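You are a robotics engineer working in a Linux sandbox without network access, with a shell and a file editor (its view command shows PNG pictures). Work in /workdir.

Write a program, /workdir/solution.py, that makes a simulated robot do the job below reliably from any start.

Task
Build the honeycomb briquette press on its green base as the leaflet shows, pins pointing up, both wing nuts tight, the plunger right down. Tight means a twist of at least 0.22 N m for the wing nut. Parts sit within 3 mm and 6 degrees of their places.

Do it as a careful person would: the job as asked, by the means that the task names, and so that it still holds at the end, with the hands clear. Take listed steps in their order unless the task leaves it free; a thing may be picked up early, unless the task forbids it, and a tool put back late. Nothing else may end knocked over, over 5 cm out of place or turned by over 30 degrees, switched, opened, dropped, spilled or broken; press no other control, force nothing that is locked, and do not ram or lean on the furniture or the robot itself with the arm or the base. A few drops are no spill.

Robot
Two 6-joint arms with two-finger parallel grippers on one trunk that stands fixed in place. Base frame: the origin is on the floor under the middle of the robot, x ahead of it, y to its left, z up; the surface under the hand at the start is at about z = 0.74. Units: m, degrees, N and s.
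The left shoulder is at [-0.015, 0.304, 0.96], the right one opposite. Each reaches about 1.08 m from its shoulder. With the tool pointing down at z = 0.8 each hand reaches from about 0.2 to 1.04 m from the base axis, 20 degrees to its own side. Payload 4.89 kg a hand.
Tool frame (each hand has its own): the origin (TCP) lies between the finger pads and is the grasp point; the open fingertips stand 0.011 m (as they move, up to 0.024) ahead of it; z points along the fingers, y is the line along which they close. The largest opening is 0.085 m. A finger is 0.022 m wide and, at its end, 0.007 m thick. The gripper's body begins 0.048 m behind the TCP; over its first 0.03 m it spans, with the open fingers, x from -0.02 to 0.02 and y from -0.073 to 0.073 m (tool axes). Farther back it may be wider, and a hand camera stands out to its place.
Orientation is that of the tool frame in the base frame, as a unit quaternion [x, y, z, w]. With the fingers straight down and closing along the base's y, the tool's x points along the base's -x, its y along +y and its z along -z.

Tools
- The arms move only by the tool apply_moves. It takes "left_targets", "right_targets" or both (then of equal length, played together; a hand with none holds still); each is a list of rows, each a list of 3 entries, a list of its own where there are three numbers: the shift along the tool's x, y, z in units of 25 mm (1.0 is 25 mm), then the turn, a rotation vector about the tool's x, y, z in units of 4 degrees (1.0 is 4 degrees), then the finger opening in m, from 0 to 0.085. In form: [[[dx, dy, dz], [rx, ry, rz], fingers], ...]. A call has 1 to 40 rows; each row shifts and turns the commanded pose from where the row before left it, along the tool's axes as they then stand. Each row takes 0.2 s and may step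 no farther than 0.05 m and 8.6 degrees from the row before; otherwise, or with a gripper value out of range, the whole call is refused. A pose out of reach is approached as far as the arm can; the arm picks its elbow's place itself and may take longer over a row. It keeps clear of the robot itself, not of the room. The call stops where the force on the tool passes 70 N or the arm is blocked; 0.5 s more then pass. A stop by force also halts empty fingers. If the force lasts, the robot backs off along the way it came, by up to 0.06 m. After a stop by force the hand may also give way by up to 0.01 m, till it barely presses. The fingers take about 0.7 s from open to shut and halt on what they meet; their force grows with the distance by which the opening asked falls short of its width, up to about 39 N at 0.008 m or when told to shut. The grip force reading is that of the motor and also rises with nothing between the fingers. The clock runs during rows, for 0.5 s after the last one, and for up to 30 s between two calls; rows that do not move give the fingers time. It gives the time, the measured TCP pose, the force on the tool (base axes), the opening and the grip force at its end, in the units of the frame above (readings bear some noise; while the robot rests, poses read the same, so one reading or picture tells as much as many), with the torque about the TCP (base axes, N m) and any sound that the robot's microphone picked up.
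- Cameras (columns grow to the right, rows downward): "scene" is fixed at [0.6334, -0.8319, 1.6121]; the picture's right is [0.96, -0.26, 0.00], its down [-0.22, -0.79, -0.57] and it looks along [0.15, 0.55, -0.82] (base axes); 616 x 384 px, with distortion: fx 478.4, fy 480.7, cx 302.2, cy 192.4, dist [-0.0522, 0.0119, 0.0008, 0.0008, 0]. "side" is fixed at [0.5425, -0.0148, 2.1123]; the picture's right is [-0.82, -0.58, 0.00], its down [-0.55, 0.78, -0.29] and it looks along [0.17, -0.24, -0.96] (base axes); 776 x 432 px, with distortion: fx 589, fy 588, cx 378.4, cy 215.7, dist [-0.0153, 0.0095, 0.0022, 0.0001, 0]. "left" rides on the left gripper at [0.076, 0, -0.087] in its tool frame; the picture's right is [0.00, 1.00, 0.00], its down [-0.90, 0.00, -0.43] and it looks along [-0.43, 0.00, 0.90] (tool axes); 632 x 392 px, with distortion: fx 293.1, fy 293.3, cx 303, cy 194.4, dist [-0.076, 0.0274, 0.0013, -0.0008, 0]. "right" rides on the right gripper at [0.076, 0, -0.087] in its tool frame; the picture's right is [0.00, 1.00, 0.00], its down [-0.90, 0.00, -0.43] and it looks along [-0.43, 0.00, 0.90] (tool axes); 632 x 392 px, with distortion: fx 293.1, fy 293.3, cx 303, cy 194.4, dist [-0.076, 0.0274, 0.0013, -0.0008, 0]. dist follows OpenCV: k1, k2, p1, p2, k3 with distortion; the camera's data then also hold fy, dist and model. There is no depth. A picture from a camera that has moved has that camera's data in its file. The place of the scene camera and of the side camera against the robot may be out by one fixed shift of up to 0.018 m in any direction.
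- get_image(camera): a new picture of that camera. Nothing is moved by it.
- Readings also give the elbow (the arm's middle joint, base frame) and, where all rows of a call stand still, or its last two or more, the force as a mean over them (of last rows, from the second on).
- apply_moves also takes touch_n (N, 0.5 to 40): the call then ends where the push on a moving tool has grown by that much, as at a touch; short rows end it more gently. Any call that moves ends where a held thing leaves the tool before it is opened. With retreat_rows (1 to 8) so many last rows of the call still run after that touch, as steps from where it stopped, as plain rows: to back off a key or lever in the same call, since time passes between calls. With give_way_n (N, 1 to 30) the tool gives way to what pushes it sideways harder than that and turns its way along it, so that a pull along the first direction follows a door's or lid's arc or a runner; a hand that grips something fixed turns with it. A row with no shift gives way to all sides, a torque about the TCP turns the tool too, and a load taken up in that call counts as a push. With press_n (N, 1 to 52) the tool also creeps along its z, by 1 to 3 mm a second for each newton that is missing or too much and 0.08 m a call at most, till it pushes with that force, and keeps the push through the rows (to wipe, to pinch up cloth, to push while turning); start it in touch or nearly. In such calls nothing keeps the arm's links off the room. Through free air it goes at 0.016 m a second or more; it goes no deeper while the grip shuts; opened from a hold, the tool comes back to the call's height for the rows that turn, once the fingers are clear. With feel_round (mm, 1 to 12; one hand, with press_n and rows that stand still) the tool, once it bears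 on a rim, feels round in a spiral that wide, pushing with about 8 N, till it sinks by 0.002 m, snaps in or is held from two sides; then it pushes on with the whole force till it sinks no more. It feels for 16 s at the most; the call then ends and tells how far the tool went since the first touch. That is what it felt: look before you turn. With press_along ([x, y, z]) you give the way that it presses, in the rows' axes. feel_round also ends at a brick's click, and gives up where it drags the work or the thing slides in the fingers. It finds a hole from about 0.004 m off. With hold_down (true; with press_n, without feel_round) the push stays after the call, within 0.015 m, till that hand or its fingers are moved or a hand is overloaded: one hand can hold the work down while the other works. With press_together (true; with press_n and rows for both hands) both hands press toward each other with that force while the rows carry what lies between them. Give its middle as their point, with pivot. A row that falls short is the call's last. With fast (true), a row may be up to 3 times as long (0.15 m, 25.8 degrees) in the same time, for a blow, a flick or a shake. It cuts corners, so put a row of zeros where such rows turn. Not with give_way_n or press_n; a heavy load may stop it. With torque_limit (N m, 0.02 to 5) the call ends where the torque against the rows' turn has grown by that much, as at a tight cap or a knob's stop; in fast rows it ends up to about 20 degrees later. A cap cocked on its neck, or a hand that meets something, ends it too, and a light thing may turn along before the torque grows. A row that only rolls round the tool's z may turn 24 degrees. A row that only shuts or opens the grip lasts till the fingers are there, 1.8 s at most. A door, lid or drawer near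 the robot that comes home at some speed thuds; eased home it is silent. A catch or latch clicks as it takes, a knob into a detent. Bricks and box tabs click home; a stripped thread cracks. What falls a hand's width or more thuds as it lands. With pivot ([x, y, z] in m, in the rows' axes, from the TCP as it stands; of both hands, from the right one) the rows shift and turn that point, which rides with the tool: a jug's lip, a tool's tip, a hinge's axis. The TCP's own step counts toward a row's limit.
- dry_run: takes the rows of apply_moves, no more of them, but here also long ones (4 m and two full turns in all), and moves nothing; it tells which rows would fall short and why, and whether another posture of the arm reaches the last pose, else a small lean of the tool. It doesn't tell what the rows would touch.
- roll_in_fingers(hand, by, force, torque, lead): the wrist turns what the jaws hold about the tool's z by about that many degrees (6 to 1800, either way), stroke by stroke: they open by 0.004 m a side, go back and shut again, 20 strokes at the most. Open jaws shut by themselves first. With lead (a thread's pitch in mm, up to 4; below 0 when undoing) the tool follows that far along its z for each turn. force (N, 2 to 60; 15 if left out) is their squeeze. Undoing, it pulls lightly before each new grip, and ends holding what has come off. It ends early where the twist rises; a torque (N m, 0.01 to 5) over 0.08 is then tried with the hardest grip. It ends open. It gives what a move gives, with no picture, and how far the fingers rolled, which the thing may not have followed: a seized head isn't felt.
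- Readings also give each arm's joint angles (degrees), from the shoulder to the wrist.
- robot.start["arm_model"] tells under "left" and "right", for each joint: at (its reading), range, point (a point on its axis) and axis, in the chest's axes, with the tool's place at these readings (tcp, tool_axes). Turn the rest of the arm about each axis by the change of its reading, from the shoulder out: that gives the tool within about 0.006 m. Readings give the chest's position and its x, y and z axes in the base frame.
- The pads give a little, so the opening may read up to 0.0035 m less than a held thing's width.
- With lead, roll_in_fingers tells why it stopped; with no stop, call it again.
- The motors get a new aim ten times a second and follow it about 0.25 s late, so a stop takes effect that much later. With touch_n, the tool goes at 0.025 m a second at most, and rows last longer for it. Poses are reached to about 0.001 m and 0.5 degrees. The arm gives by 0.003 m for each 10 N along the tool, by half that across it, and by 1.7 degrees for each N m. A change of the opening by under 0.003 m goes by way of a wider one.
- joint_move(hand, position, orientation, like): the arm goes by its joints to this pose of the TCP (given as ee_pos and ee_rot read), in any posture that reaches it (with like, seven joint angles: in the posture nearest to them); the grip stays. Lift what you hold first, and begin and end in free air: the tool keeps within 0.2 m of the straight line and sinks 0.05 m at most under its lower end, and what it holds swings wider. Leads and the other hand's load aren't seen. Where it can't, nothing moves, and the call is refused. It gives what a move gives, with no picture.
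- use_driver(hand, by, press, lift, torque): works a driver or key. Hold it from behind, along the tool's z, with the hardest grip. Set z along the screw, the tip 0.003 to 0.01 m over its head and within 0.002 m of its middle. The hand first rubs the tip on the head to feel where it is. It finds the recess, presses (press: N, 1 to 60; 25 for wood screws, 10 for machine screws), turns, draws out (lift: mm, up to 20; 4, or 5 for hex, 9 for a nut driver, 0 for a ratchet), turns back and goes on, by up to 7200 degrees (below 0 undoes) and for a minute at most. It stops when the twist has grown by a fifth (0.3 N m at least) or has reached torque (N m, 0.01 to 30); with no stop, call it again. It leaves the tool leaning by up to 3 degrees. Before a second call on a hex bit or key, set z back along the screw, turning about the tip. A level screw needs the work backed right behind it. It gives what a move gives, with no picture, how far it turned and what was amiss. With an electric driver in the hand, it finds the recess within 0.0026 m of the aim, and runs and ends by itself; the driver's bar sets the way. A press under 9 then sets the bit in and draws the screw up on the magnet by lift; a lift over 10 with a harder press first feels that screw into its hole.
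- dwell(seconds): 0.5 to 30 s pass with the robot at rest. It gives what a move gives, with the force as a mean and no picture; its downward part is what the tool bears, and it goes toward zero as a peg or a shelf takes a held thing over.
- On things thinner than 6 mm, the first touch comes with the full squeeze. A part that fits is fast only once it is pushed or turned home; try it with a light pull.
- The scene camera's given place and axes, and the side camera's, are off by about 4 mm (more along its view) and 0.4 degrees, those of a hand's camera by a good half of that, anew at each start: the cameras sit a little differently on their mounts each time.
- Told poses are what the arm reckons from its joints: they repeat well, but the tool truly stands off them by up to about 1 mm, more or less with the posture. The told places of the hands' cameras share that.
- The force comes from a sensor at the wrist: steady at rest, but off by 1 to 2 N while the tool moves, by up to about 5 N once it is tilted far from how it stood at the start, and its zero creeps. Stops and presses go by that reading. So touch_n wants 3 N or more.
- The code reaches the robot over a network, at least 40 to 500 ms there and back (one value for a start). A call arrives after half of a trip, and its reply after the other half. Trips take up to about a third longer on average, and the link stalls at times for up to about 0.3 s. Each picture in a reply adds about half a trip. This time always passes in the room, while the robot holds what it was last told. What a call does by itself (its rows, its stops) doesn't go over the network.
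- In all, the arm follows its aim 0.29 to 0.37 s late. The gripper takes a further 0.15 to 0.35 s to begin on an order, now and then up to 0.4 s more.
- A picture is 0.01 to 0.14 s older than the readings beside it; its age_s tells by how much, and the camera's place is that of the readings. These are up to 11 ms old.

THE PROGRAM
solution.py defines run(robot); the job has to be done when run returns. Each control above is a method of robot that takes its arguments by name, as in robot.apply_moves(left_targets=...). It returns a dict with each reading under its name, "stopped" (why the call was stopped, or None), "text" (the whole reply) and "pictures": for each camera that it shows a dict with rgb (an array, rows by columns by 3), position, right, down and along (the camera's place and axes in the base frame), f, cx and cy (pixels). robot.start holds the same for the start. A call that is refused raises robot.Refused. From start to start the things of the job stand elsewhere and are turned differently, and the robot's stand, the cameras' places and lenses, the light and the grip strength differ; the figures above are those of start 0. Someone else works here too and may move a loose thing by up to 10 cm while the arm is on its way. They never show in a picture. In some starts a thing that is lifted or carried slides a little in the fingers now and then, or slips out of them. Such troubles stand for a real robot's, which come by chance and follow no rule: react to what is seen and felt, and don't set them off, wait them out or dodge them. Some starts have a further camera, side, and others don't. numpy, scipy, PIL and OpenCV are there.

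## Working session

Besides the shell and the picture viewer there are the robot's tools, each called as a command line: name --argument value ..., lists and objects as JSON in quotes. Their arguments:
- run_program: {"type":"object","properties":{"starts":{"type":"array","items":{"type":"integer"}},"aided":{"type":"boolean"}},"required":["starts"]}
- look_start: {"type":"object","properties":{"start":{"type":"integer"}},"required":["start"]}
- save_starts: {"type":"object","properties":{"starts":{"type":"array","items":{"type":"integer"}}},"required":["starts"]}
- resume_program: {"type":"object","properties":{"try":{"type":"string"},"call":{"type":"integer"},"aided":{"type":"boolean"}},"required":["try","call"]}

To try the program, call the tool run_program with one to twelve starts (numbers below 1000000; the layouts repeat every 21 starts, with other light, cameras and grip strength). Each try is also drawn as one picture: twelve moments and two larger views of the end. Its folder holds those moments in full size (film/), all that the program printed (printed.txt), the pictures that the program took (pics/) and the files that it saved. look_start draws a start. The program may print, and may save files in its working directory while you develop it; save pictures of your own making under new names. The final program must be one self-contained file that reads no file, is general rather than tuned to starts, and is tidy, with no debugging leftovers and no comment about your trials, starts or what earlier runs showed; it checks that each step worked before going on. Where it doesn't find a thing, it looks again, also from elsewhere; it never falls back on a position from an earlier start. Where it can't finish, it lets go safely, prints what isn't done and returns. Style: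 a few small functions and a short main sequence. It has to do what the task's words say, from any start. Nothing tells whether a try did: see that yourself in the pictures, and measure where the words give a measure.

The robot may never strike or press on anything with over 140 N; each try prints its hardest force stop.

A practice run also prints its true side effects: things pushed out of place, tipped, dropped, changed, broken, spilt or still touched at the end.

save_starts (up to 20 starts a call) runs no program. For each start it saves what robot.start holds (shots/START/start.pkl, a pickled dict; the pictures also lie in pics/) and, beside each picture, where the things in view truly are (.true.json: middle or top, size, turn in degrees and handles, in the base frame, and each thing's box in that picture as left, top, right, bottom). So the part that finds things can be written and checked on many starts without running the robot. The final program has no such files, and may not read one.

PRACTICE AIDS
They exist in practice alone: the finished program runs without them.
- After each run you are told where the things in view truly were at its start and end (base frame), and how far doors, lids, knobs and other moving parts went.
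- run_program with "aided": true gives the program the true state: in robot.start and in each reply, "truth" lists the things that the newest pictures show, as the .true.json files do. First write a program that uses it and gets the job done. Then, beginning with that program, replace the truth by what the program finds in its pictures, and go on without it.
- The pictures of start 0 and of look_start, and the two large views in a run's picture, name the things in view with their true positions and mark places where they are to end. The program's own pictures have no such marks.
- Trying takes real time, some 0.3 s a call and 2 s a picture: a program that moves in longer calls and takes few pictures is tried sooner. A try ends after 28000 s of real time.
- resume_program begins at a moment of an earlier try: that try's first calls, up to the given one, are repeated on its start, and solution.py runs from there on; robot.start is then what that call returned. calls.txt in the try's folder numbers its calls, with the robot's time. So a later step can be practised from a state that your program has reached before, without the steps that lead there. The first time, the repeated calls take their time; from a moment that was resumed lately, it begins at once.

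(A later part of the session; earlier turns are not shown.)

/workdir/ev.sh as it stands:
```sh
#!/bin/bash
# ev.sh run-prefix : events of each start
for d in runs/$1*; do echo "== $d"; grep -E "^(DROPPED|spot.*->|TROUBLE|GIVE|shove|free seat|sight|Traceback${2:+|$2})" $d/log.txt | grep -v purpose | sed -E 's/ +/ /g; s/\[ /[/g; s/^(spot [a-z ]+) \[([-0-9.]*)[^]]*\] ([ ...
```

run_program --starts '[51,50,58]'

```text
start 51: the program ran to its end; ended at 2664 s after 845 calls; force stops 2, the hardest at 78 N; side effects: none; picture: runs/033_start51/film.png
truly, at the start (base frame, m): lifting plate middle [0.884, -0.176, 0.757], turned -45.0 degrees; core pin middle [0.757, -0.182, 0.789], turned -111.0 degrees; core pin middle [0.746, -0.212, 0.789], turned -111.0 degrees; core pin middle [0.734, -0.242, 0.789], turned -111.0 degrees; core pin middle [0.723, -0.271, 0.789], turned -111.0 degrees; core pin middle [0.711, -0.301, 0.789], turned -111.0 degrees; core pin middle [0.7, -0.331, 0.789], turned -111.0 degrees; core pin middle [0.688, -0.361, 0.789], turned -111.0 degrees; red press barrel middle [0.638, -0.454, 0.775], turned 139.0 degrees; yellow filling collar middle [1.03, -0.323, 0.757], turned -145.0 degrees; black plunger middle [0.802, -0.553, 0.811], turned 29.0 degrees; wing nut middle [0.943, -0.395, 0.752], turned -76.0 degrees; wing nut middle [0.846, -0.443, 0.752], turned -104.0 degrees; red geared roller middle [0.409, -0.523, 0.769], turned -45.0 degrees; white geared roller middle [0.472, -0.57, 0.769], turned 135.0 degrees; yellow guard plate middle [0.545, -0.608, 0.781], turned -135.0 degrees
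truly, at the end (base frame, m): lifting plate middle [0.884, -0.176, 0.757], turned -45.0 degrees; core pin middle [0.757, -0.182, 0.789], turned -111.0 degrees; core pin middle [0.746, -0.212, 0.789], turned -111.0 degrees; core pin middle [0.734, -0.242, 0.789], turned -111.0 degrees; core pin middle [0.723, -0.271, 0.789], turned -111.0 degrees; core pin middle [0.711, -0.301, 0.789], turned -111.0 degrees; core pin middle [0.7, -0.331, 0.789], turned -111.0 degrees; core pin middle [0.688, -0.361, 0.789], turned -111.0 degrees; red press barrel middle [0.813, -0.375, 0.797], turned -135.0 degrees; yellow filling collar middle [1.03, -0.323, 0.757], turned -145.0 degrees; black plunger middle [0.662, -0.479, 0.766], turned -49.0 degrees; wing nut middle [0.943, -0.395, 0.752], turned -76.0 degrees; wing nut middle [0.846, -0.443, 0.752], turned -104.0 degrees; yellow guard plate middle [0.574, -0.657, 0.781], turned -138.0 degrees; slotted block middle [0.563, -0.629, 0.751], turned -138.0 degrees; yellow guard plate middle [0.51, -0.642, 0.78], turned -139.0 degrees
plunger: the hand met something
plunger: the fingers did not close on it properly
plunger: the hand met something
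plunger: the hand met something
plunger: the fingers did not close on it properly
plunger: the fingers did not close on it properly
stopped the plunger cannot be picked up

start 50: the program ran to its end; ended at 902 s after 262 calls; force stops 0; side effects: hm plunger on the floor; picture: runs/033_start50/film.png
truly, at the start (base frame, m): lifting plate middle [0.839, -0.209, 0.757], turned -47.0 degrees; core pin middle [0.706, -0.206, 0.789], turned -130.0 degrees; core pin middle [0.686, -0.231, 0.789], turned -130.0 degrees; core pin middle [0.665, -0.255, 0.789], turned -130.0 degrees; core pin middle [0.645, -0.28, 0.789], turned -130.0 degrees; core pin middle [0.624, -0.304, 0.789], turned -130.0 degrees; core pin middle [0.604, -0.329, 0.789], turned -130.0 degrees; core pin middle [0.583, -0.354, 0.789], turned -130.0 degrees; red press barrel middle [0.575, -0.484, 0.775], turned -41.0 degrees; yellow filling collar middle [0.987, -0.408, 0.757], turned 143.0 degrees; black plunger middle [0.71, -0.613, 0.811], turned 114.0 degrees; wing nut middle [0.802, -0.512, 0.752], turned 76.0 degrees; wing nut middle [0.866, -0.529, 0.752], turned 25.0 degrees; yellow guard plate middle [0.509, -0.643, 0.781], turned -135.0 degrees; white geared roller middle [0.436, -0.606, 0.769], turned 135.0 degrees; yellow guard plate middle [0.545, -0.679, 0.781], turned -135.0 degrees
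truly, at the end (base frame, m): lifting plate middle [0.839, -0.209, 0.757], turned -47.0 degrees; core pin middle [0.706, -0.206, 0.789], turned -130.0 degrees; core pin middle [0.686, -0.231, 0.789], turned -130.0 degrees; core pin middle [0.665, -0.255, 0.789], turned -130.0 degrees; core pin middle [0.645, -0.28, 0.789], turned -130.0 degrees; core pin middle [0.624, -0.304, 0.789], turned -130.0 degrees; core pin middle [0.604, -0.329, 0.789], turned -130.0 degrees; core pin middle [0.583, -0.354, 0.789], turned -130.0 degrees; red press barrel middle [0.779, -0.41, 0.797], turned 45.0 degrees; yellow filling collar middle [0.987, -0.408, 0.757], turned 143.0 degrees; black plunger middle [0.287, -0.139, 0.026], turned 109.0 degrees; wing nut middle [0.802, -0.512, 0.752], turned 76.0 degrees; wing nut middle [0.866, -0.529, 0.752], turned 25.0 degrees; pin block middle [0.645, -0.28, 0.752], turned -130.0 degrees; plate rest middle [0.839, -0.209, 0.747], turned -137.0 degrees
stopped the plunger was not found

start 58: the program ran to its end; ended at 3194 s after 1002 calls; force stops 0; side effects: cr hopper was pushed out of place; picture: runs/033_start58/film.png
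truly, at the start (base frame, m): lifting plate middle [0.911, -0.118, 0.757], turned -41.0 degrees; core pin middle [0.806, -0.158, 0.789], turned -138.0 degrees; core pin middle [0.782, -0.179, 0.789], turned -138.0 degrees; core pin middle [0.758, -0.201, 0.789], turned -138.0 degrees; core pin middle [0.735, -0.222, 0.789], turned -138.0 degrees; core pin middle [0.711, -0.243, 0.789], turned -138.0 degrees; core pin middle [0.687, -0.265, 0.789], turned -138.0 degrees; core pin middle [0.663, -0.286, 0.789], turned -138.0 degrees; red press barrel middle [0.647, -0.44, 0.775], turned -32.0 degrees; yellow filling collar middle [1.049, -0.28, 0.757], turned -150.0 degrees; black plunger middle [0.801, -0.573, 0.811], turned -19.0 degrees; wing nut middle [0.93, -0.356, 0.752], turned -98.0 degrees; wing nut middle [0.952, -0.401, 0.752], turned -145.0 degrees; red geared roller middle [0.445, -0.488, 0.769], turned -45.0 degrees; white geared roller middle [0.507, -0.535, 0.769], turned 135.0 degrees; yellow guard plate middle [0.58, -0.573, 0.781], turned -135.0 degrees
truly, at the end (base frame, m): lifting plate middle [0.911, -0.118, 0.757], turned -41.0 degrees; core pin middle [0.806, -0.158, 0.789], turned -138.0 degrees; core pin middle [0.782, -0.179, 0.789], turned -138.0 degrees; core pin middle [0.758, -0.201, 0.789], turned -138.0 degrees; core pin middle [0.735, -0.222, 0.789], turned -138.0 degrees; core pin middle [0.711, -0.243, 0.789], turned -138.0 degrees; core pin middle [0.687, -0.265, 0.789], turned -138.0 degrees; core pin middle [0.663, -0.286, 0.789], turned -138.0 degrees; red press barrel middle [0.848, -0.339, 0.797], turned 45.0 degrees; yellow filling collar middle [1.049, -0.28, 0.757], turned -150.0 degrees; black plunger middle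 [0.806, -0.527, 0.766], turned -107.0 degrees; wing nut middle [0.93, -0.356, 0.752], turned -98.0 degrees; wing nut middle [0.952, -0.401, 0.752], turned -145.0 degrees; red geared roller middle [0.444, -0.488, 0.769], turned -45.0 degrees; roller cradle middle [0.476, -0.511, 0.746], turned -135.0 degrees; white geared roller middle [0.504, -0.534, 0.769], turned -41.0 degrees
plunger: the fingers did not close on it properly
plunger: it slipped out of the fingers
plunger: the fingers did not close on it properly
plunger: the hand did not get to its goal
plunger: it slipped out of the fingers
plunger: the hand did not get to its goal
stopped the plunger cannot be picked up
```

```bash
cd /workdir && ./ev.sh 033 "DONE|fitting|take plunger|placed plunger|lowered"
```

```text
== runs/033_start50
lowered [0.1 -0.2 0.0 | -0.0 0.1 -0.2] [0.3 0.2 -4.4] [0.17 0.06 0.01]
take plunger [0.708 -0.611 0.740 0. 0. 114] margin 0.015 lean 0 way [0. 0. 0.117 0. 0. 90. ]
DROPPED [0.648 -0.431 0.876 -13 -26 112]
spot plunger 0.03 0.12 tilt 78 -> [0.645 -0.640 0.780 86 -70 135]
spot plunger 0.01 0.3 tilt 104 -> [0.425 -0.399 0.791 71 -88 67]
spot plunger 0.01 0.27 tilt 135 -> [0.402 -0.435 0.875 -102 89 -16]
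spot plunger 0.1 0.34 tilt 138 -> [0.566 -0.709 0.856 22 143 38]
fitting plunger -0.189 0.079
fitting plunger -0.152 0.079
shove plunger -0.117 [0.538 -0.756 0.746 60 169 0. ] [0.577 -0.708 0.746 60 169 0. ]
spot plunger 0.03 0.07 tilt 82 -> [0.629 -0.660 0.783 -43 87 -100]
spot plunger 0.02 0.3 tilt 132 -> [0.400 -0.419 0.872 -100 92 -35]
spot plunger 0.14 0.27 tilt 101 -> [0.788 -0.725 0.810 -71 73 -29]
spot plunger 0.02 0.37 tilt 112 -> [0.438 -0.399 0.802 63 -98 47]
fitting plunger -0.133 0.079
fitting plunger 0.015 0.079
free seat -0.410 [0.546 -0.352 0.803 103 -72 73]
shove plunger 0.015 [0.316 -0.459 0.765 116 137 0. ] [0.377 -0.449 0.765 116 137 0. ]
spot plunger 0.02 0.08 tilt 96 -> [0.647 -0.654 0.794 -104 -9.196 70]
spot plunger 0.12 0.23 tilt 136 -> [0.404 -0.438 0.874 -103 89 -13]
spot plunger 0. 0.25 tilt 135 -> [0.402 -0.433 0.873 -101 90 -15]
spot plunger 0. 0.26 tilt 117 -> [0.651 -0.648 0.829 30 -123 57]
GIVE UP the plunger was not found
== runs/033_start51
lowered [1.1 -0.7 6.8 | -0.1 -0.1 0.2] [0.5 1.5 -5.1] [0.15 0.16 0.02]
lowered [0.7 0.1 7.1 | -0.2 -0.2 0.3] [3.2 2. -4.6] [0.06 0.15 0.11]
lowered [0.5 -0.1 7.5 | 0.2 -0.2 0.3] [3.6 3.7 -4.9] [0.2 0.07 0.11]
lowered [-0.7 -0.2 -0.7 | 0.0 0.1 -0.6] [0.2 0.6 -4. ] [0.29 0.03 0.05]
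take plunger [0.801 -0.553 0.740 -0. -0. -151] margin 0.015 lean 0 way [0. 0. 0.117 0. 0. 90. ]
DROPPED [0.757 -0.401 0.878 5.336 36 -147]
spot plunger 0.01 0.46 tilt 66 -> [0.672 -0.543 0.779 88 -24 -142]
spot plunger -0.01 0.48 tilt 74 -> [0.673 -0.533 0.781 -104 15 141]
fitting plunger 0.015 0.079
free seat 0.006 [0.671 -0.543 0.740 -0. -0. -165]
take plunger [0.673 -0.533 0.781 -104 15 141] margin 0.015 lean 29 way [0.001 -0. 0.035 -68 0. 166]
TROUBLE plunger the hand met something
spot plunger 0.14 0.36 tilt 66 -> [0.672 -0.555 0.778 85 -28 -137]
spot plunger 0.15 0.45 tilt 61 -> [0.595 -0.544 0.780 -71 -22 113]
spot plunger 0.17 0.36 tilt 72 -> [0.592 -0.566 0.778 35 -68 -64]
fitting plunger -0.129 0.079
fitting plunger -0.128 0.079
shove plunger 0.015 [0.459 -0.608 0.767 80 160 0. ] [0.508 -0.571 0.767 80 160 0. ]
spot plunger 0.15 0.4 tilt 66 -> [0.670 -0.557 0.774 83 -30 -134]
spot plunger 0.15 0.42 tilt 62 -> [0.595 -0.527 0.775 -56 -38 85 ]
spot plunger 0.01 0.4 tilt 98 -> [0.643 -0.475 0.784 76 -65 41]
spot plunger 0.01 0.37 tilt 72 -> [0.601 -0.520 0.779 -14 -70 1.905 ]
fitting plunger -0.148 0.079
fitting plunger -0.148 0.079
shove plunger -0.001 [0.442 -0.565 0.762 100 149 0. ] [0.499 -0.542 0.762 100 149 0. ]
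spot plunger 0.15 0.41 tilt 66 -> [0.670 -0.557 0.774 85 -29 -136]
spot plunger 0.15 0.23 tilt 124 -> [0.437 -0.416 0.858 -96 78 -10]
spot plunger 0.06 0.37 tilt 138 -> [0.845 -0.746 0.876 -138 -6.647 10]
spot plunger -0. 0.35 tilt 96 -> [0.462 -0.360 0.788 71 -98 105]
fitting plunger 0.013 0.079
free seat 0.006 [0.671 -0.543 0.740 -0. -0. -165]
take plunger [0.670 -0.557 0.774 85 -29 -136] margin 0.013 lean 32 way [0.001 -0. 0.075 -0. -45. -0. ]
TROUBLE plunger the fingers did not close on it properly
spot plunger 0.13 0.46 tilt 54 -> [0.689 -0.513 0.777 73 6.826 -141]
spot plunger 0.15 0.42 tilt 65 -> [0.618 -0.530 0.777 84 2.187 -127]
spot plunger 0.19 0.44 tilt 60 -> [0.62 -0.541 0.774 47 -41 -56]
fitting plunger 0.015 0.079
free seat 0.006 [0.629 -0.501 0.740 0. 0. -75]
take plunger [0.689 -0.513 0.777 73 6.826 -141] margin 0.015 lean 5 way [0.002 -0. 0.035 -0. -52. -0. ]
TROUBLE plunger the hand met something
spot plunger 0.18 0.41 tilt 49 -> [0.618 -0.533 0.772 63 8.807 -133]
spot plunger 0.12 0.39 tilt 64 -> [0.618 -0.540 0.772 48 -45 -54]
spot plunger 0.17 0.39 tilt 58 -> [0.617 -0.528 0.775 47 -38 -59]
spot plunger 0.17 0.41 tilt 64 -> [0.618 -0.540 0.773 48 -46 -53]
fitting plunger -0.153 0.079
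fitting plunger -0.146 0.079
shove plunger -0.005 [0.468 -0.615 0.759 89 156 0. ] [0.521 -0.584 0.759 89 156 0. ]
spot plunger 0.04 0.4 tilt 54 -> [0.689 -0.513 0.777 72 4.139 -139]
spot plunger 0.15 0.36 tilt 63 -> [0.619 -0.532 0.777 84 7.269 -136]
spot plunger 0.17 0.26 tilt 136 -> [0.860 -0.742 0.876 -135 -19 19]
spot plunger 0.15 0.36 tilt 82 -> [0.452 -0.366 0.783 63 -84 117]
fitting plunger 0.015 0.079
free seat 0.006 [0.657 -0.501 0.740 0. 0. -75]
take plunger [0.689 -0.513 0.777 72 4.139 -139] margin 0.015 lean 8 way [0.002 -0. 0.075 -0. -52. -0. ]
TROUBLE plunger the hand met something
spot plunger 0.16 0.42 tilt 53 -> [0.691 -0.539 0.768 50 -26 -76]
spot plunger 0.16 0.38 tilt 62 -> [0.618 -0.539 0.772 50 -41 -60]
spot plunger 0.1 0.38 tilt 56 -> [0.614 -0.513 0.777 49 -33 -63]
spot plunger 0.15 0.39 tilt 62 -> [0.619 -0.518 0.780 9.974 -61 3.823]
fitting plunger -0.116 0.079
fitting plunger -0.116 0.079
shove plunger -0.004 [0.587 -0.636 0.759 60 169 0. ] [0.626 -0.587 0.759 60 169 0. ]
spot plunger 0.08 0.35 tilt 48 -> [0.616 -0.519 0.773 23 -42 -26]
spot plunger 0.17 0.38 tilt 160 -> [0.485 -0.367 0.889 -106 -126 21]
spot plunger 0. 0.39 tilt 161 -> [0.485 -0.368 0.888 -113 -121 21]
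spot plunger 0.02 0.37 tilt 139 -> [0.624 -0.707 0.853 -142 -65 -55]
fitting plunger -0.273 0.079
fitting plunger -0.135 0.079
shove plunger -0.000 [0.372 -0.357 0.763 135 118 0. ] [0.433 -0.365 0.763 135 118 0. ]
spot plunger 0.03 0.39 tilt 49 -> [0.614 -0.514 0.774 -62 -28 147 ]
spot plunger 0.05 0.33 tilt 84 -> [0.445 -0.375 0.786 63 -87 116]
spot plunger 0.01 0.34 tilt 65 -> [0.618 -0.514 0.779 -48 -57 100]
spot plunger 0.01 0.37 tilt 93 -> [0.455 -0.359 0.780 81 47 -36]
fitting plunger 0.014 0.079
free seat 0.006 [0.629 -0.501 0.740 0. 0. -75]
take plunger [0.614 -0.514 0.774 -62 -28 147 ] margin 0.014 lean 27 way [0.002 -0. 0.075 -0. -52. -0. ]
TROUBLE plunger the fingers did not close on it properly
spot plunger 0.05 0.36 tilt 59 -> [0.687 -0.514 0.780 80 8.573 -140]
spot plunger 0.13 0.37 tilt 81 -> [0.681 -0.488 0.784 -74 -60 98]
spot plunger 0.08 0.37 tilt 105 -> [0.634 -0.462 0.785 73 83 -55]
spot plunger 0.01 0.34 tilt 136 -> [0.628 -0.693 0.869 -100 91 -3.125]
shove plunger 0.005 [0.570 -0.52 0.767 117 136 0. ] [0.631 -0.510 0.767 117 136 0. ]
spot plunger 0.09 0.47 tilt 105 -> [0.689 -0.462 0.786 84 76 -63]
spot plunger 0.21 0.47 tilt 105 -> [0.689 -0.462 0.785 76 -82 58]
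spot plunger 0.01 0.49 tilt 105 -> [0.689 -0.462 0.785 83 77 -64]
fitting plunger -0.113 0.079
fitting plunger 0.015 0.079
free seat 0.006 [0.612 -0.422 0.784 45 97 -34]
take plunger [0.689 -0.462 0.785 83 77 -64] margin 0.015 lean 1 way [0.006 -0. 0.035 -0. -104. -0. ]
lowered [-1.3 1.0 -0.3 | 0.2 0.0 0.2] [-0.7 -0.4 -3.3] [0.06 -0.09 0.04]
placed plunger [0.578] [-1.0 0.9 0.3 | -0.1 0.2 -0.2]
spot plunger 0.08 0.5 tilt 51 -> [0.622 -0.479 0.773 52 42 -138]
fitting plunger 0.015 0.079
free seat 0.006 [0.629 -0.472 0.740 0. 0. -75]
take plunger [0.622 -0.479 0.773 52 42 -138] margin 0.015 lean 19 way [0.001 -0. 0.035 -0. -45. -0. ]
TROUBLE plunger the fingers did not close on it properly
GIVE UP the plunger cannot be picked up
== runs/033_start58
lowered [0.8 -0.4 7.1 | -0.1 0.1 0.2] [-0.3 0.2 -5.9] [0.19 0.14 0.01]
lowered [0.4 -0.2 -0.2 | -0.0 -0.5 -0.3] [0.1 -0.1 -4.7] [0.25 0.06 0. ]
take plunger [0.802 -0.573 0.740 0. 0. 161] margin 0.015 lean 0 way [0. 0. 0.117 0. 0. 90. ]
DROPPED [0.755 -0.402 0.875 -10 -33 157]
spot plunger 0.22 0.49 tilt 104 -> [0.714 -0.441 0.786 128 26 -100]
fitting plunger 0.000 0.079
free seat -0.002 [0.708 -0.452 0.740 0. 0. -44]
fitting plunger 0.015 0.079
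free seat 0.006 [0.663 -0.401 0.784 46 95 -35 ]
take plunger [0.714 -0.441 0.786 128 26 -100] margin 0.015 lean 1 way [0.006 -0. 0.035 -0. -104. -0. ]
lowered [-1.7 0.8 -0.4 | 0.0 -0.1 0.1] [0. 0.3 -2.1] [-0.04 -0.06 -0.02]
placed plunger [0.564] [-0.7 1.1 0.7 | 0.5 1.5 -0.2]
spot plunger 0.12 0.53 tilt 49 -> [0.678 -0.465 0.772 51 43 -143]
fitting plunger 0.015 0.079
free seat 0.006 [0.665 -0.382 0.740 0. 0. 105]
take plunger [0.678 -0.465 0.772 51 43 -143] margin 0.015 lean 22 way [0.002 -0. 0.035 -0. -52. -0. ]
TROUBLE plunger the fingers did not close on it properly
spot plunger 0.18 0.47 tilt 49 -> [0.698 -0.482 0.771 52 42 -142]
spot plunger 0.09 0.51 tilt 105 -> [0.668 -0.406 0.783 48 95 -34]
fitting plunger 0.002 0.079
free seat -0.002 [0.665 -0.410 0.740 0. 0. 135]
fitting plunger 0.015 0.079
free seat 0.006 [0.670 -0.363 0.784 86 74 -64]
take plunger [0.668 -0.406 0.783 48 95 -34] margin 0.015 lean 15 way [0.009 -0. 0.075 -0. -90. -0. ]
lowered [0.9 0.9 0.8 | 0.1 0.1 -0.0] [0.2 0.3 -2.3] [-0.1 0. 0.02]
placed plunger [0.418] [2.7 0.3 1.0 | 0.1 -0.5 -1.9]
spot plunger 0.13 0.48 tilt 110 -> [0.675 -0.358 0.790 92 77 -64]
spot plunger 0.15 0.48 tilt 105 -> [0.672 -0.356 0.785 74 -84 58]
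spot plunger 0.05 0.46 tilt 103 -> [0.672 -0.357 0.785 72 -83 61]
fitting plunger 0.003 0.079
free seat -0.002 [0.679 -0.367 0.740 0. 0. 75]
fitting plunger 0.015 0.079
free seat 0.006 [0.675 -0.35 0.794 79 86 -54]
take plunger [0.675 -0.358 0.790 92 77 -64] margin 0.015 lean 20 way [0.009 -0. 0.035 -0. -90. -0. ]
lowered [-16 0.4 -6.2 | -0.3 -0.2 0.2] [0.1 0. 0.3] [-0.01 0. -0.01]
TROUBLE plunger it slipped out of the fingers
spot plunger 0.16 0.48 tilt 63 -> [0.723 -0.397 0.776 85 2.042 -138]
spot plunger 0.11 0.51 tilt 105 -> [0.675 -0.352 0.783 82 -79 65]
fitting plunger 0.012 0.079
free seat -0.002 [0.679 -0.367 0.740 0. 0. 75]
fitting plunger 0.015 0.079
free seat -0.432 [0.629 -0.322 0.787 118 -46 91]
shove plunger -0.001 [0.587 -0.460 0.762 84 158 0. ] [0.639 -0.426 0.762 84 158 0. ]
spot plunger 0.16 0.47 tilt 54 -> [0.653 -0.418 0.771 72 3.899 -140 ]
spot plunger 0.11 0.43 tilt 69 -> [0.651 -0.417 0.771 45 -55 -51]
spot plunger 0.06 0.42 tilt 105 -> [0.675 -0.352 0.782 82 -79 65]
fitting plunger 0.015 0.079
free seat 0.006 [0.665 -0.410 0.740 0. 0. 105]
take plunger [0.653 -0.418 0.771 72 3.899 -140 ] margin 0.015 lean 11 way [0.001 -0. 0.035 -0. -45. -0. ]
TROUBLE plunger the fingers did not close on it properly
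spot plunger 0.14 0.41 tilt 49 -> [0.645 -0.395 0.767 20 -44 -23]
spot plunger 0.08 0.37 tilt 75 -> [0.648 -0.402 0.772 45 -62 -47]
spot plunger 0.06 0.35 tilt 50 -> [0.847 -0.632 0.766 51 11 60]
spot plunger 0.06 0.45 tilt 105 -> [0.675 -0.352 0.784 78 81 -57]
fitting plunger 0.012 0.079
free seat -0.002 [0.679 -0.367 0.740 0. 0. 75]
fitting plunger 0.015 0.079
free seat 0.006 [0.663 -0.351 0.785 65 88 -47 ]
take plunger [0.675 -0.352 0.784 78 81 -57] margin 0.015 lean 15 way [0.009 -0. 0.075 -0. -90. -0. ]
lowered [0.6 -0.1 1.5 | -0.3 -0.1 -0.0] [0.1 -0.1 -2.3] [0.11 0.07 0. ]
placed plunger [0.373] [1.8 -0.1 2.0 | -0.3 -0.6 -1.4]
spot plunger 0.12 0.42 tilt 47 -> [0.662 -0.432 0.766 44 -20 -60]
spot plunger 0.09 0.48 tilt 105 -> [0.664 -0.352 0.783 65 88 -47]
spot plunger 0.04 0.39 tilt 105 -> [0.664 -0.352 0.783 65 87 -47. ]
fitting plunger 0.009 0.079
free seat 0.005 [0.722 -0.523 0.740 0. 0. -74]
take plunger [0.664 -0.352 0.783 65 88 -47] margin 0.009 lean 45 way [0.003 -0. 0.055 -0. -60. -0. ]
lowered [1.2 0.4 1.3 | 0.0 -0.0 0.2] [1.3 0.5 -1.5] [0.2 0.17 -0.14]
placed plunger [0.691] [-0.2 -1.1 0.4 | -1.1 1.8 -3.0]
take plunger [0.722 -0.523 0.740 0. 0. 105] margin 0.015 lean 0 way [0. 0. 0.117 0. 0. 90. ]
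TROUBLE plunger the hand did not get to its goal
spot plunger 0.63 0.57 tilt 0 -> [0.723 -0.527 0.740 0. 0. -79]
take plunger [0.723 -0.527 0.740 0. 0. -79] margin 0.015 lean 0 way [0. 0. 0.117 0. 0. 90. ]
TROUBLE plunger it slipped out of the fingers
spot plunger 0.21 0.53 tilt 83 -> [0.746 -0.585 0.784 -8.812 -86 51]
fitting plunger 0.002 0.079
free seat -0.002 [0.722 -0.523 0.740 -0. -0. -164]
fitting plunger 0.015 0.079
free seat -0.355 [0.794 -0.505 0.784 27 -90 87]
shove plunger 0.015 [0.636 -0.704 0.766 52 172 0. ] [0.670 -0.653 0.766 52 172 0. ]
spot plunger 0.17 0.36 tilt 61 -> [0.666 -0.580 0.777 35 -76 142]
spot plunger 0.1 0.45 tilt 83 -> [0.749 -0.596 0.783 -14 -84 41]
spot plunger 0.02 0.35 tilt 81 -> [0.755 -0.641 0.783 -80 -58 109 ]
fitting plunger 0.010 0.079
free seat 0.005 [0.722 -0.523 0.740 0. 0. -74]
take plunger [0.749 -0.596 0.783 98 -16 -101] margin 0.010 lean 40 way [0.003 -0. 0.055 -0. -60. -0. ]
lowered [0.5 -0.2 1.4 | -0.2 0.0 0.3] [1.1 -0.5 -2.6] [0.14 0.2 -0.13]
placed plunger [0.759] [0.5 1.0 0.8 | 0.1 1.1 0.5]
take plunger [0.722 -0.523 0.740 0. 0. 105] margin 0.015 lean 0 way [0. 0. 0.117 0. 0. 90. ]
TROUBLE plunger the hand did not get to its goal
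spot plunger 0.58 0.52 tilt 0 -> [0.723 -0.525 0.740 0. 0. -73]
take plunger [0.723 -0.525 0.740 0. 0. 106] margin 0.015 lean 0 way [0. 0. 0.117 0. 0. 90. ]
lowered [-0.8 -0.8 0.7 | 0.3 0.0 -0.0] [0.5 -0.6 -2.4] [0. 0.03 -0.01]
placed plunger [0.478] [0.0 -0.1 -0.2 | -0.1 -0.2 0.2]
DONE 0
take plunger [0.802 -0.573 0.740 -0. -0. -135. ] margin 0.015 lean 0 way [0. 0. 0.117 0. 0. 90. ]
DROPPED [0.743 -0.434 0.875 -25 23 -131]
spot plunger 0.12 0.48 tilt 104 -> [0.802 -0.563 0.786 46 -96 36]
spot plunger 0.16 0.51 tilt 104 -> [0.802 -0.563 0.787 109 52 -85]
fitting plunger -0.141 0.079
fitting plunger 0.015 0.079
free seat 0.006 [0.760 -0.595 0.784 -59 90 46]
take plunger [0.802 -0.563 0.787 109 52 -85] margin 0.015 lean 0 way [0.006 -0. 0.035 -0. -104. -0. ]
lowered [-2.9 -0.2 -0.5 | -0.0 -0.3 -0.3] [1.1 -0.1 -2. ] [0.07 0.06 -0.01]
placed plunger [0.597] [-0.7 -0.9 1.2 | -0.0 1.6 0.0]
spot plunger 0.24 0.52 tilt 104 -> [0.764 -0.590 0.783 -98 -64 -76 ]
fitting plunger 0.015 0.079
free seat -0.002 [0.722 -0.523 0.740 -0. -0. -164]
fitting plunger 0.015 0.079
free seat -0.388 [0.796 -0.595 0.784 -61 -90 -47]
shove plunger 0.001 [0.708 -0.535 0.764 136 117 0. ] [0.77 -0.544 0.764 136 117 0. ]
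spot plunger 0.21 0.45 tilt 91 -> [0.763 -0.527 0.776 101 27 86]
spot plunger 0.18 0.42 tilt 105 -> [0.786 -0.593 0.783 -65 89 51]
spot plunger 0.11 0.44 tilt 105 -> [0.786 -0.593 0.783 -65 88 50]
fitting plunger -0.008 0.079
fitting plunger -0.005 0.079
shove plunger -0.008 [0.806 -0.625 0.755 3.802 179 0. ] [0.809 -0.563 0.755 3.802 179 0. ]
spot plunger 0.22 0.4 tilt 89 -> [0.755 -0.548 0.780 91 34 71]
spot plunger 0.18 0.27 tilt 85 -> [0.755 -0.548 0.783 -38 84 -71 ]
spot plunger 0.12 0.34 tilt 102 -> [0.842 -0.689 0.794 23 103 49]
spot plunger 0.11 0.36 tilt 58 -> [0.79 -0.595 0.780 57 -6.711 -15]
fitting plunger -0.119 0.079
fitting plunger -0.114 0.079
shove plunger -0.007 [0.790 -0.639 0.757 12 179 0. ] [0.799 -0.577 0.757 12 179 0. ]
spot plunger 0.22 0.38 tilt 91 -> [0.763 -0.526 0.776 101 26 85]
spot plunger 0.17 0.36 tilt 105 -> [0.786 -0.593 0.783 -65 88 50]
spot plunger 0.05 0.34 tilt 61 -> [0.786 -0.598 0.774 62 18 -68]
spot plunger 0.06 0.35 tilt 118 -> [0.524 -0.334 0.819 61 -106 43]
fitting plunger -0.008 0.079
fitting plunger -0.005 0.079
shove plunger -0.008 [0.806 -0.624 0.755 4.676 179 0. ] [0.809 -0.562 0.755 4.676 179 0. ]
spot plunger 0.2 0.32 tilt 89 -> [0.747 -0.567 0.776 53 71 19]
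spot plunger 0.17 0.33 tilt 87 -> [0.777 -0.510 0.779 -114 29 124]
spot plunger 0.06 0.35 tilt 65 -> [0.782 -0.598 0.773 65 27 -73]
spot plunger 0.07 0.39 tilt 105 -> [0.518 -0.332 0.802 71 -93 73]
fitting plunger -0.119 0.079
fitting plunger 0.015 0.079
free seat -0.377 [0.682 -0.311 0.799 -0.259 -106 23]
shove plunger 0.015 [0.448 -0.382 0.769 125 129 0. ] [0.510 -0.380 0.769 125 129 0. ]
spot plunger 0.08 0.31 tilt 89 -> [0.747 -0.569 0.788 71 57 42]
spot plunger 0.11 0.31 tilt 139 -> [0.474 -0.360 0.877 -104 95 -24]
spot plunger 0.05 0.3 tilt 65 -> [0.783 -0.598 0.775 65 26 -72]
spot plunger 0.05 0.35 tilt 44 -> [0.526 -0.363 0.766 -46 -4.935 74]
fitting plunger -0.131 0.079
fitting plunger -0.130 0.079
shove plunger -0.002 [0.393 -0.339 0.762 127 127 0. ] [0.455 -0.339 0.762 127 127 0. ]
GIVE UP the plunger cannot be picked up
```

```bash
cd /workdir && diff src_v10/f_grip.py src/f_grip.py | head -120; ls; cat final.sh mk.sh ev.sh col.sh
```

```text
49c49,52
<                Way(pose(0, -0.007, 0.0155, -90), 0.037, 0.045, 0.045)]}
---
>                Way(pose(0, -0.007, 0.0155, -90), 0.037, 0.045, 0.045)],
>     PLUNGER.name: [Way(pose(yaw=90) @ tips, 0.079, 0.085, 0.085, 0.012, 0.012, play=(), leeway=0.004)
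>                    for height, lean in product((0.035, 0.055, 0.075), (45, 52, 60, 90, 104))
>                    for tips in slanted(height, lean, 0.009)]}
210c213,214
<         least = min(0.006, gaps.query(apply(seat, body)[:, :2])[0].min() - 0.008)
---
>         aside = abs(apply(inverse(bench.table) @ seat, body)[:, 1]).max()
>         least = min(0.006, gaps.query(apply(seat, body)[:, :2])[0].min() - 0.008, 0.195 - aside)
220c224,225
<     spots = [bench.table @ pose(*spot) for spot in square_grid(0.16, 0.02).reshape(-1, 2) if np.hypot(*spot) < 0.165]
---
>     reach = 0.225 if thing.part is PLUNGER else 0.165
>     spots = [bench.table @ pose(*spot) for spot in square_grid(reach, 0.02).reshape(-1, 2) if np.hypot(*spot) < reach]
311c316
<     next_way = BY_SHANK if thing.part is PIN else way if lying else BY_WINGS
---
>     next_way = {PIN.name: BY_SHANK, NUT.name: way if lying else BY_WINGS, PLUNGER.name: BY_HANDLE}[thing.part.name]
320c325
<     way = fitting_way(bench, thing, SPARE_WAYS[PIN.name] if thing.part is PIN else rough_ways(thing))
---
>     way = fitting_way(bench, thing, rough_ways(thing) if thing.part is NUT else SPARE_WAYS[thing.part.name])
324c329
<     thing.lost |= thing.part is NUT
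---
>     thing.lost |= thing.part is not PIN
328c333
<     """One step toward having a pin or nut stand free: the first remedy for which there is room,
---
>     """One step toward having the thing stand free: the first remedy for which there is room,
333c338
<     if thing.fallen:
---
>     if thing.fallen and thing.part is not PLUNGER:
356c361
<         if (thing.fallen or hemmed_in and not there) and thing.part.name in SPARE_WAYS:
---
>         if thing.part.name in SPARE_WAYS and (thing.fallen or hemmed_in and not there and thing.part is not PLUNGER):
__pycache__
base0.npy
bases.pkl
cal0.npy
cf.py
cg.py
ch.py
ci.py
cj.py
col.sh
crop.py
dev_tail.py
e1.py
ed.py
ev.sh
final.sh
h1.py
h2.py
h3.py
h4.py
h5.py
h6.py
h7.py
hunt_2.pkl
hunt_8.pkl
inh.py
inh2.py
inh3.py
inh4.py
inh5.py
inh6.py
inh7.py
lay.pkl
lay.py
lg.sh
lib0.py
m1.py
m2.py
m3.py
m4.py
m5.py
mk.sh
mont.py
o1.txt
o2.txt
off.py
p0.py
p1.py
p2.py
p3.py
p4.py
p5.py
pics
pins_true.pkl
q1.py
q2.py
q3.py
q4.py
q5.py
q6.py
q7.py
q8.py
q9.py
r1.py
r10.py
r11.py
r12.py
r13.py
r14.py
r15.py
r16.py
r17.py
r18.py
r19.py
r2.py
r20.py
r3.py
r4.py
r5.py
r6.py
r7.py
r8.py
r9.py
runs
s1.py
s10.py
s2.py
s3.py
s4.py
s5.py
s6.py
s7.py
s8.py
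s9.py
shots
show.py
sl.py
solution.py
src
src_v1
src_v10
src_v2
src_v3
src_v4
src_v5
src_v6
src_v7
src_v8
src_v9
start0
sv.py
t1.py
t10.py
t11.py
t12.py
t2.py
t3.py
t4.py
t5.py
t6.py
t7.py
t8.py
t9.py
tint.py
truth.py
v
vis0.py
wb.py
x1.py
x10.py
x2.py
x3.py
x4.py
x5.py
x5a.py
x6.py
x7.py
x7a.py
x8.py
x9.py
zoom.py
#!/bin/bash
# final.sh : the delivered file
cd /workdir; cat src/*.py | grep -vE '^\s*log\(' > solution.py; python3 -m py_compile solution.py
#!/bin/bash
# mk.sh [extra files] : development build
cd /workdir; cat src/*.py "$@" dev_tail.py > solution.py; python3 -m py_compile solution.py
#!/bin/bash
# ev.sh run-prefix : events of each start
for d in runs/$1*; do echo "== $d"; grep -E "^(DROPPED|spot.*->|TROUBLE|GIVE|shove|free seat|sight|Traceback${2:+|$2})" $d/log.txt | grep -v purpose | sed -E 's/ +/ /g; s/\[ /[/g; s/^(spot [a-z ]+) \[([-0-9.]*)[^]]*\] ([-0-9.]+) .* (tilt [0-9]+)/\1 \2 \3 \4/; s/([0-9]\.[0-9]{3})[0-9]+/\1/g; s/([0-9]{2})\.[0-9]+/\1/g' | cut -c1-130; done
#!/bin/bash
for L in runs/$1*/log.txt; do echo -n "$(echo $L | sed 's/.*start//; s/\/.*//') "; awk '/^in hand collar/{f=1; sub(/ w .*/,""); sub(/in hand collar \[[^]]*\]/,""); printf "%s ",$0} f&&/^lowered/{s=$0; sub(/ \|.*/,"",s); n=split(s,a," "); printf "%s ",a[n]} /^placed collar/{sub(/placed collar/,""); printf "P%s ",$0; f=0; g=1} g&&/^lowered/{k++; if(k==1) z=$4} END{print "plunger",k,z}' $L; done | sed -E 's/ +/ /g' | cut -c1-400
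```

```bash
cd /workdir && for f in a_geom b_parts c_vision d_hand e_bench g_job; do diff src_v10/$f.py src/$f.py; done; wc -l src/*.py
```

```text
133c133
< COLLAR = Part("collar", np.vstack([arc([0, 0, 0.034], 0.062, 60), arc([0, 0, 0.012], 0.045, 30)]),
---
> COLLAR = Part("collar", np.vstack([arc([0, 0, 0.034], 0.0611, 60), arc([0, 0, 0.01], 0.0447, 30)]),
128a129,138
> def cocked(hand, collar):
>     """Sees whether the collar hangs with one side on the barrel's rim."""
>     views = [hand.look()]
>     guesses = [collar.place] + [collar.place @ twist([0, 0, 0.004, *lean]) for lean in polar(5, np.array(ROUND))]
>     place = max((fit(views, COLLAR, guess, ANY_WAY) for guess in guesses),
>                 key=lambda place: agreement(views, COLLAR, place)[0])
>     log('cocked', agreement(views, COLLAR, place), mm(inverse(collar.place) @ place))
>     return tilt_of(place) > 2
> 
> 
130c140,146
<     install(bench, bench.collar, BY_RIM, BY_RIM.around(raised(bench.base, 0.066)))
---
>     seats = BY_RIM.around(raised(bench.base, 0.066))
>     for _ in range(6):
>         install(bench, bench.collar, BY_RIM, seats)
>         if not cocked(bench.hand, bench.collar):
>             return
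>         bring(bench, bench.collar, BY_RIM, seats)
>     raise Trouble("the collar does not go right down")
   92 src/a_geom.py
  139 src/b_parts.py
  324 src/c_vision.py
  149 src/d_hand.py
  248 src/e_bench.py
  397 src/f_grip.py
  172 src/g_job.py
 1521 total
```

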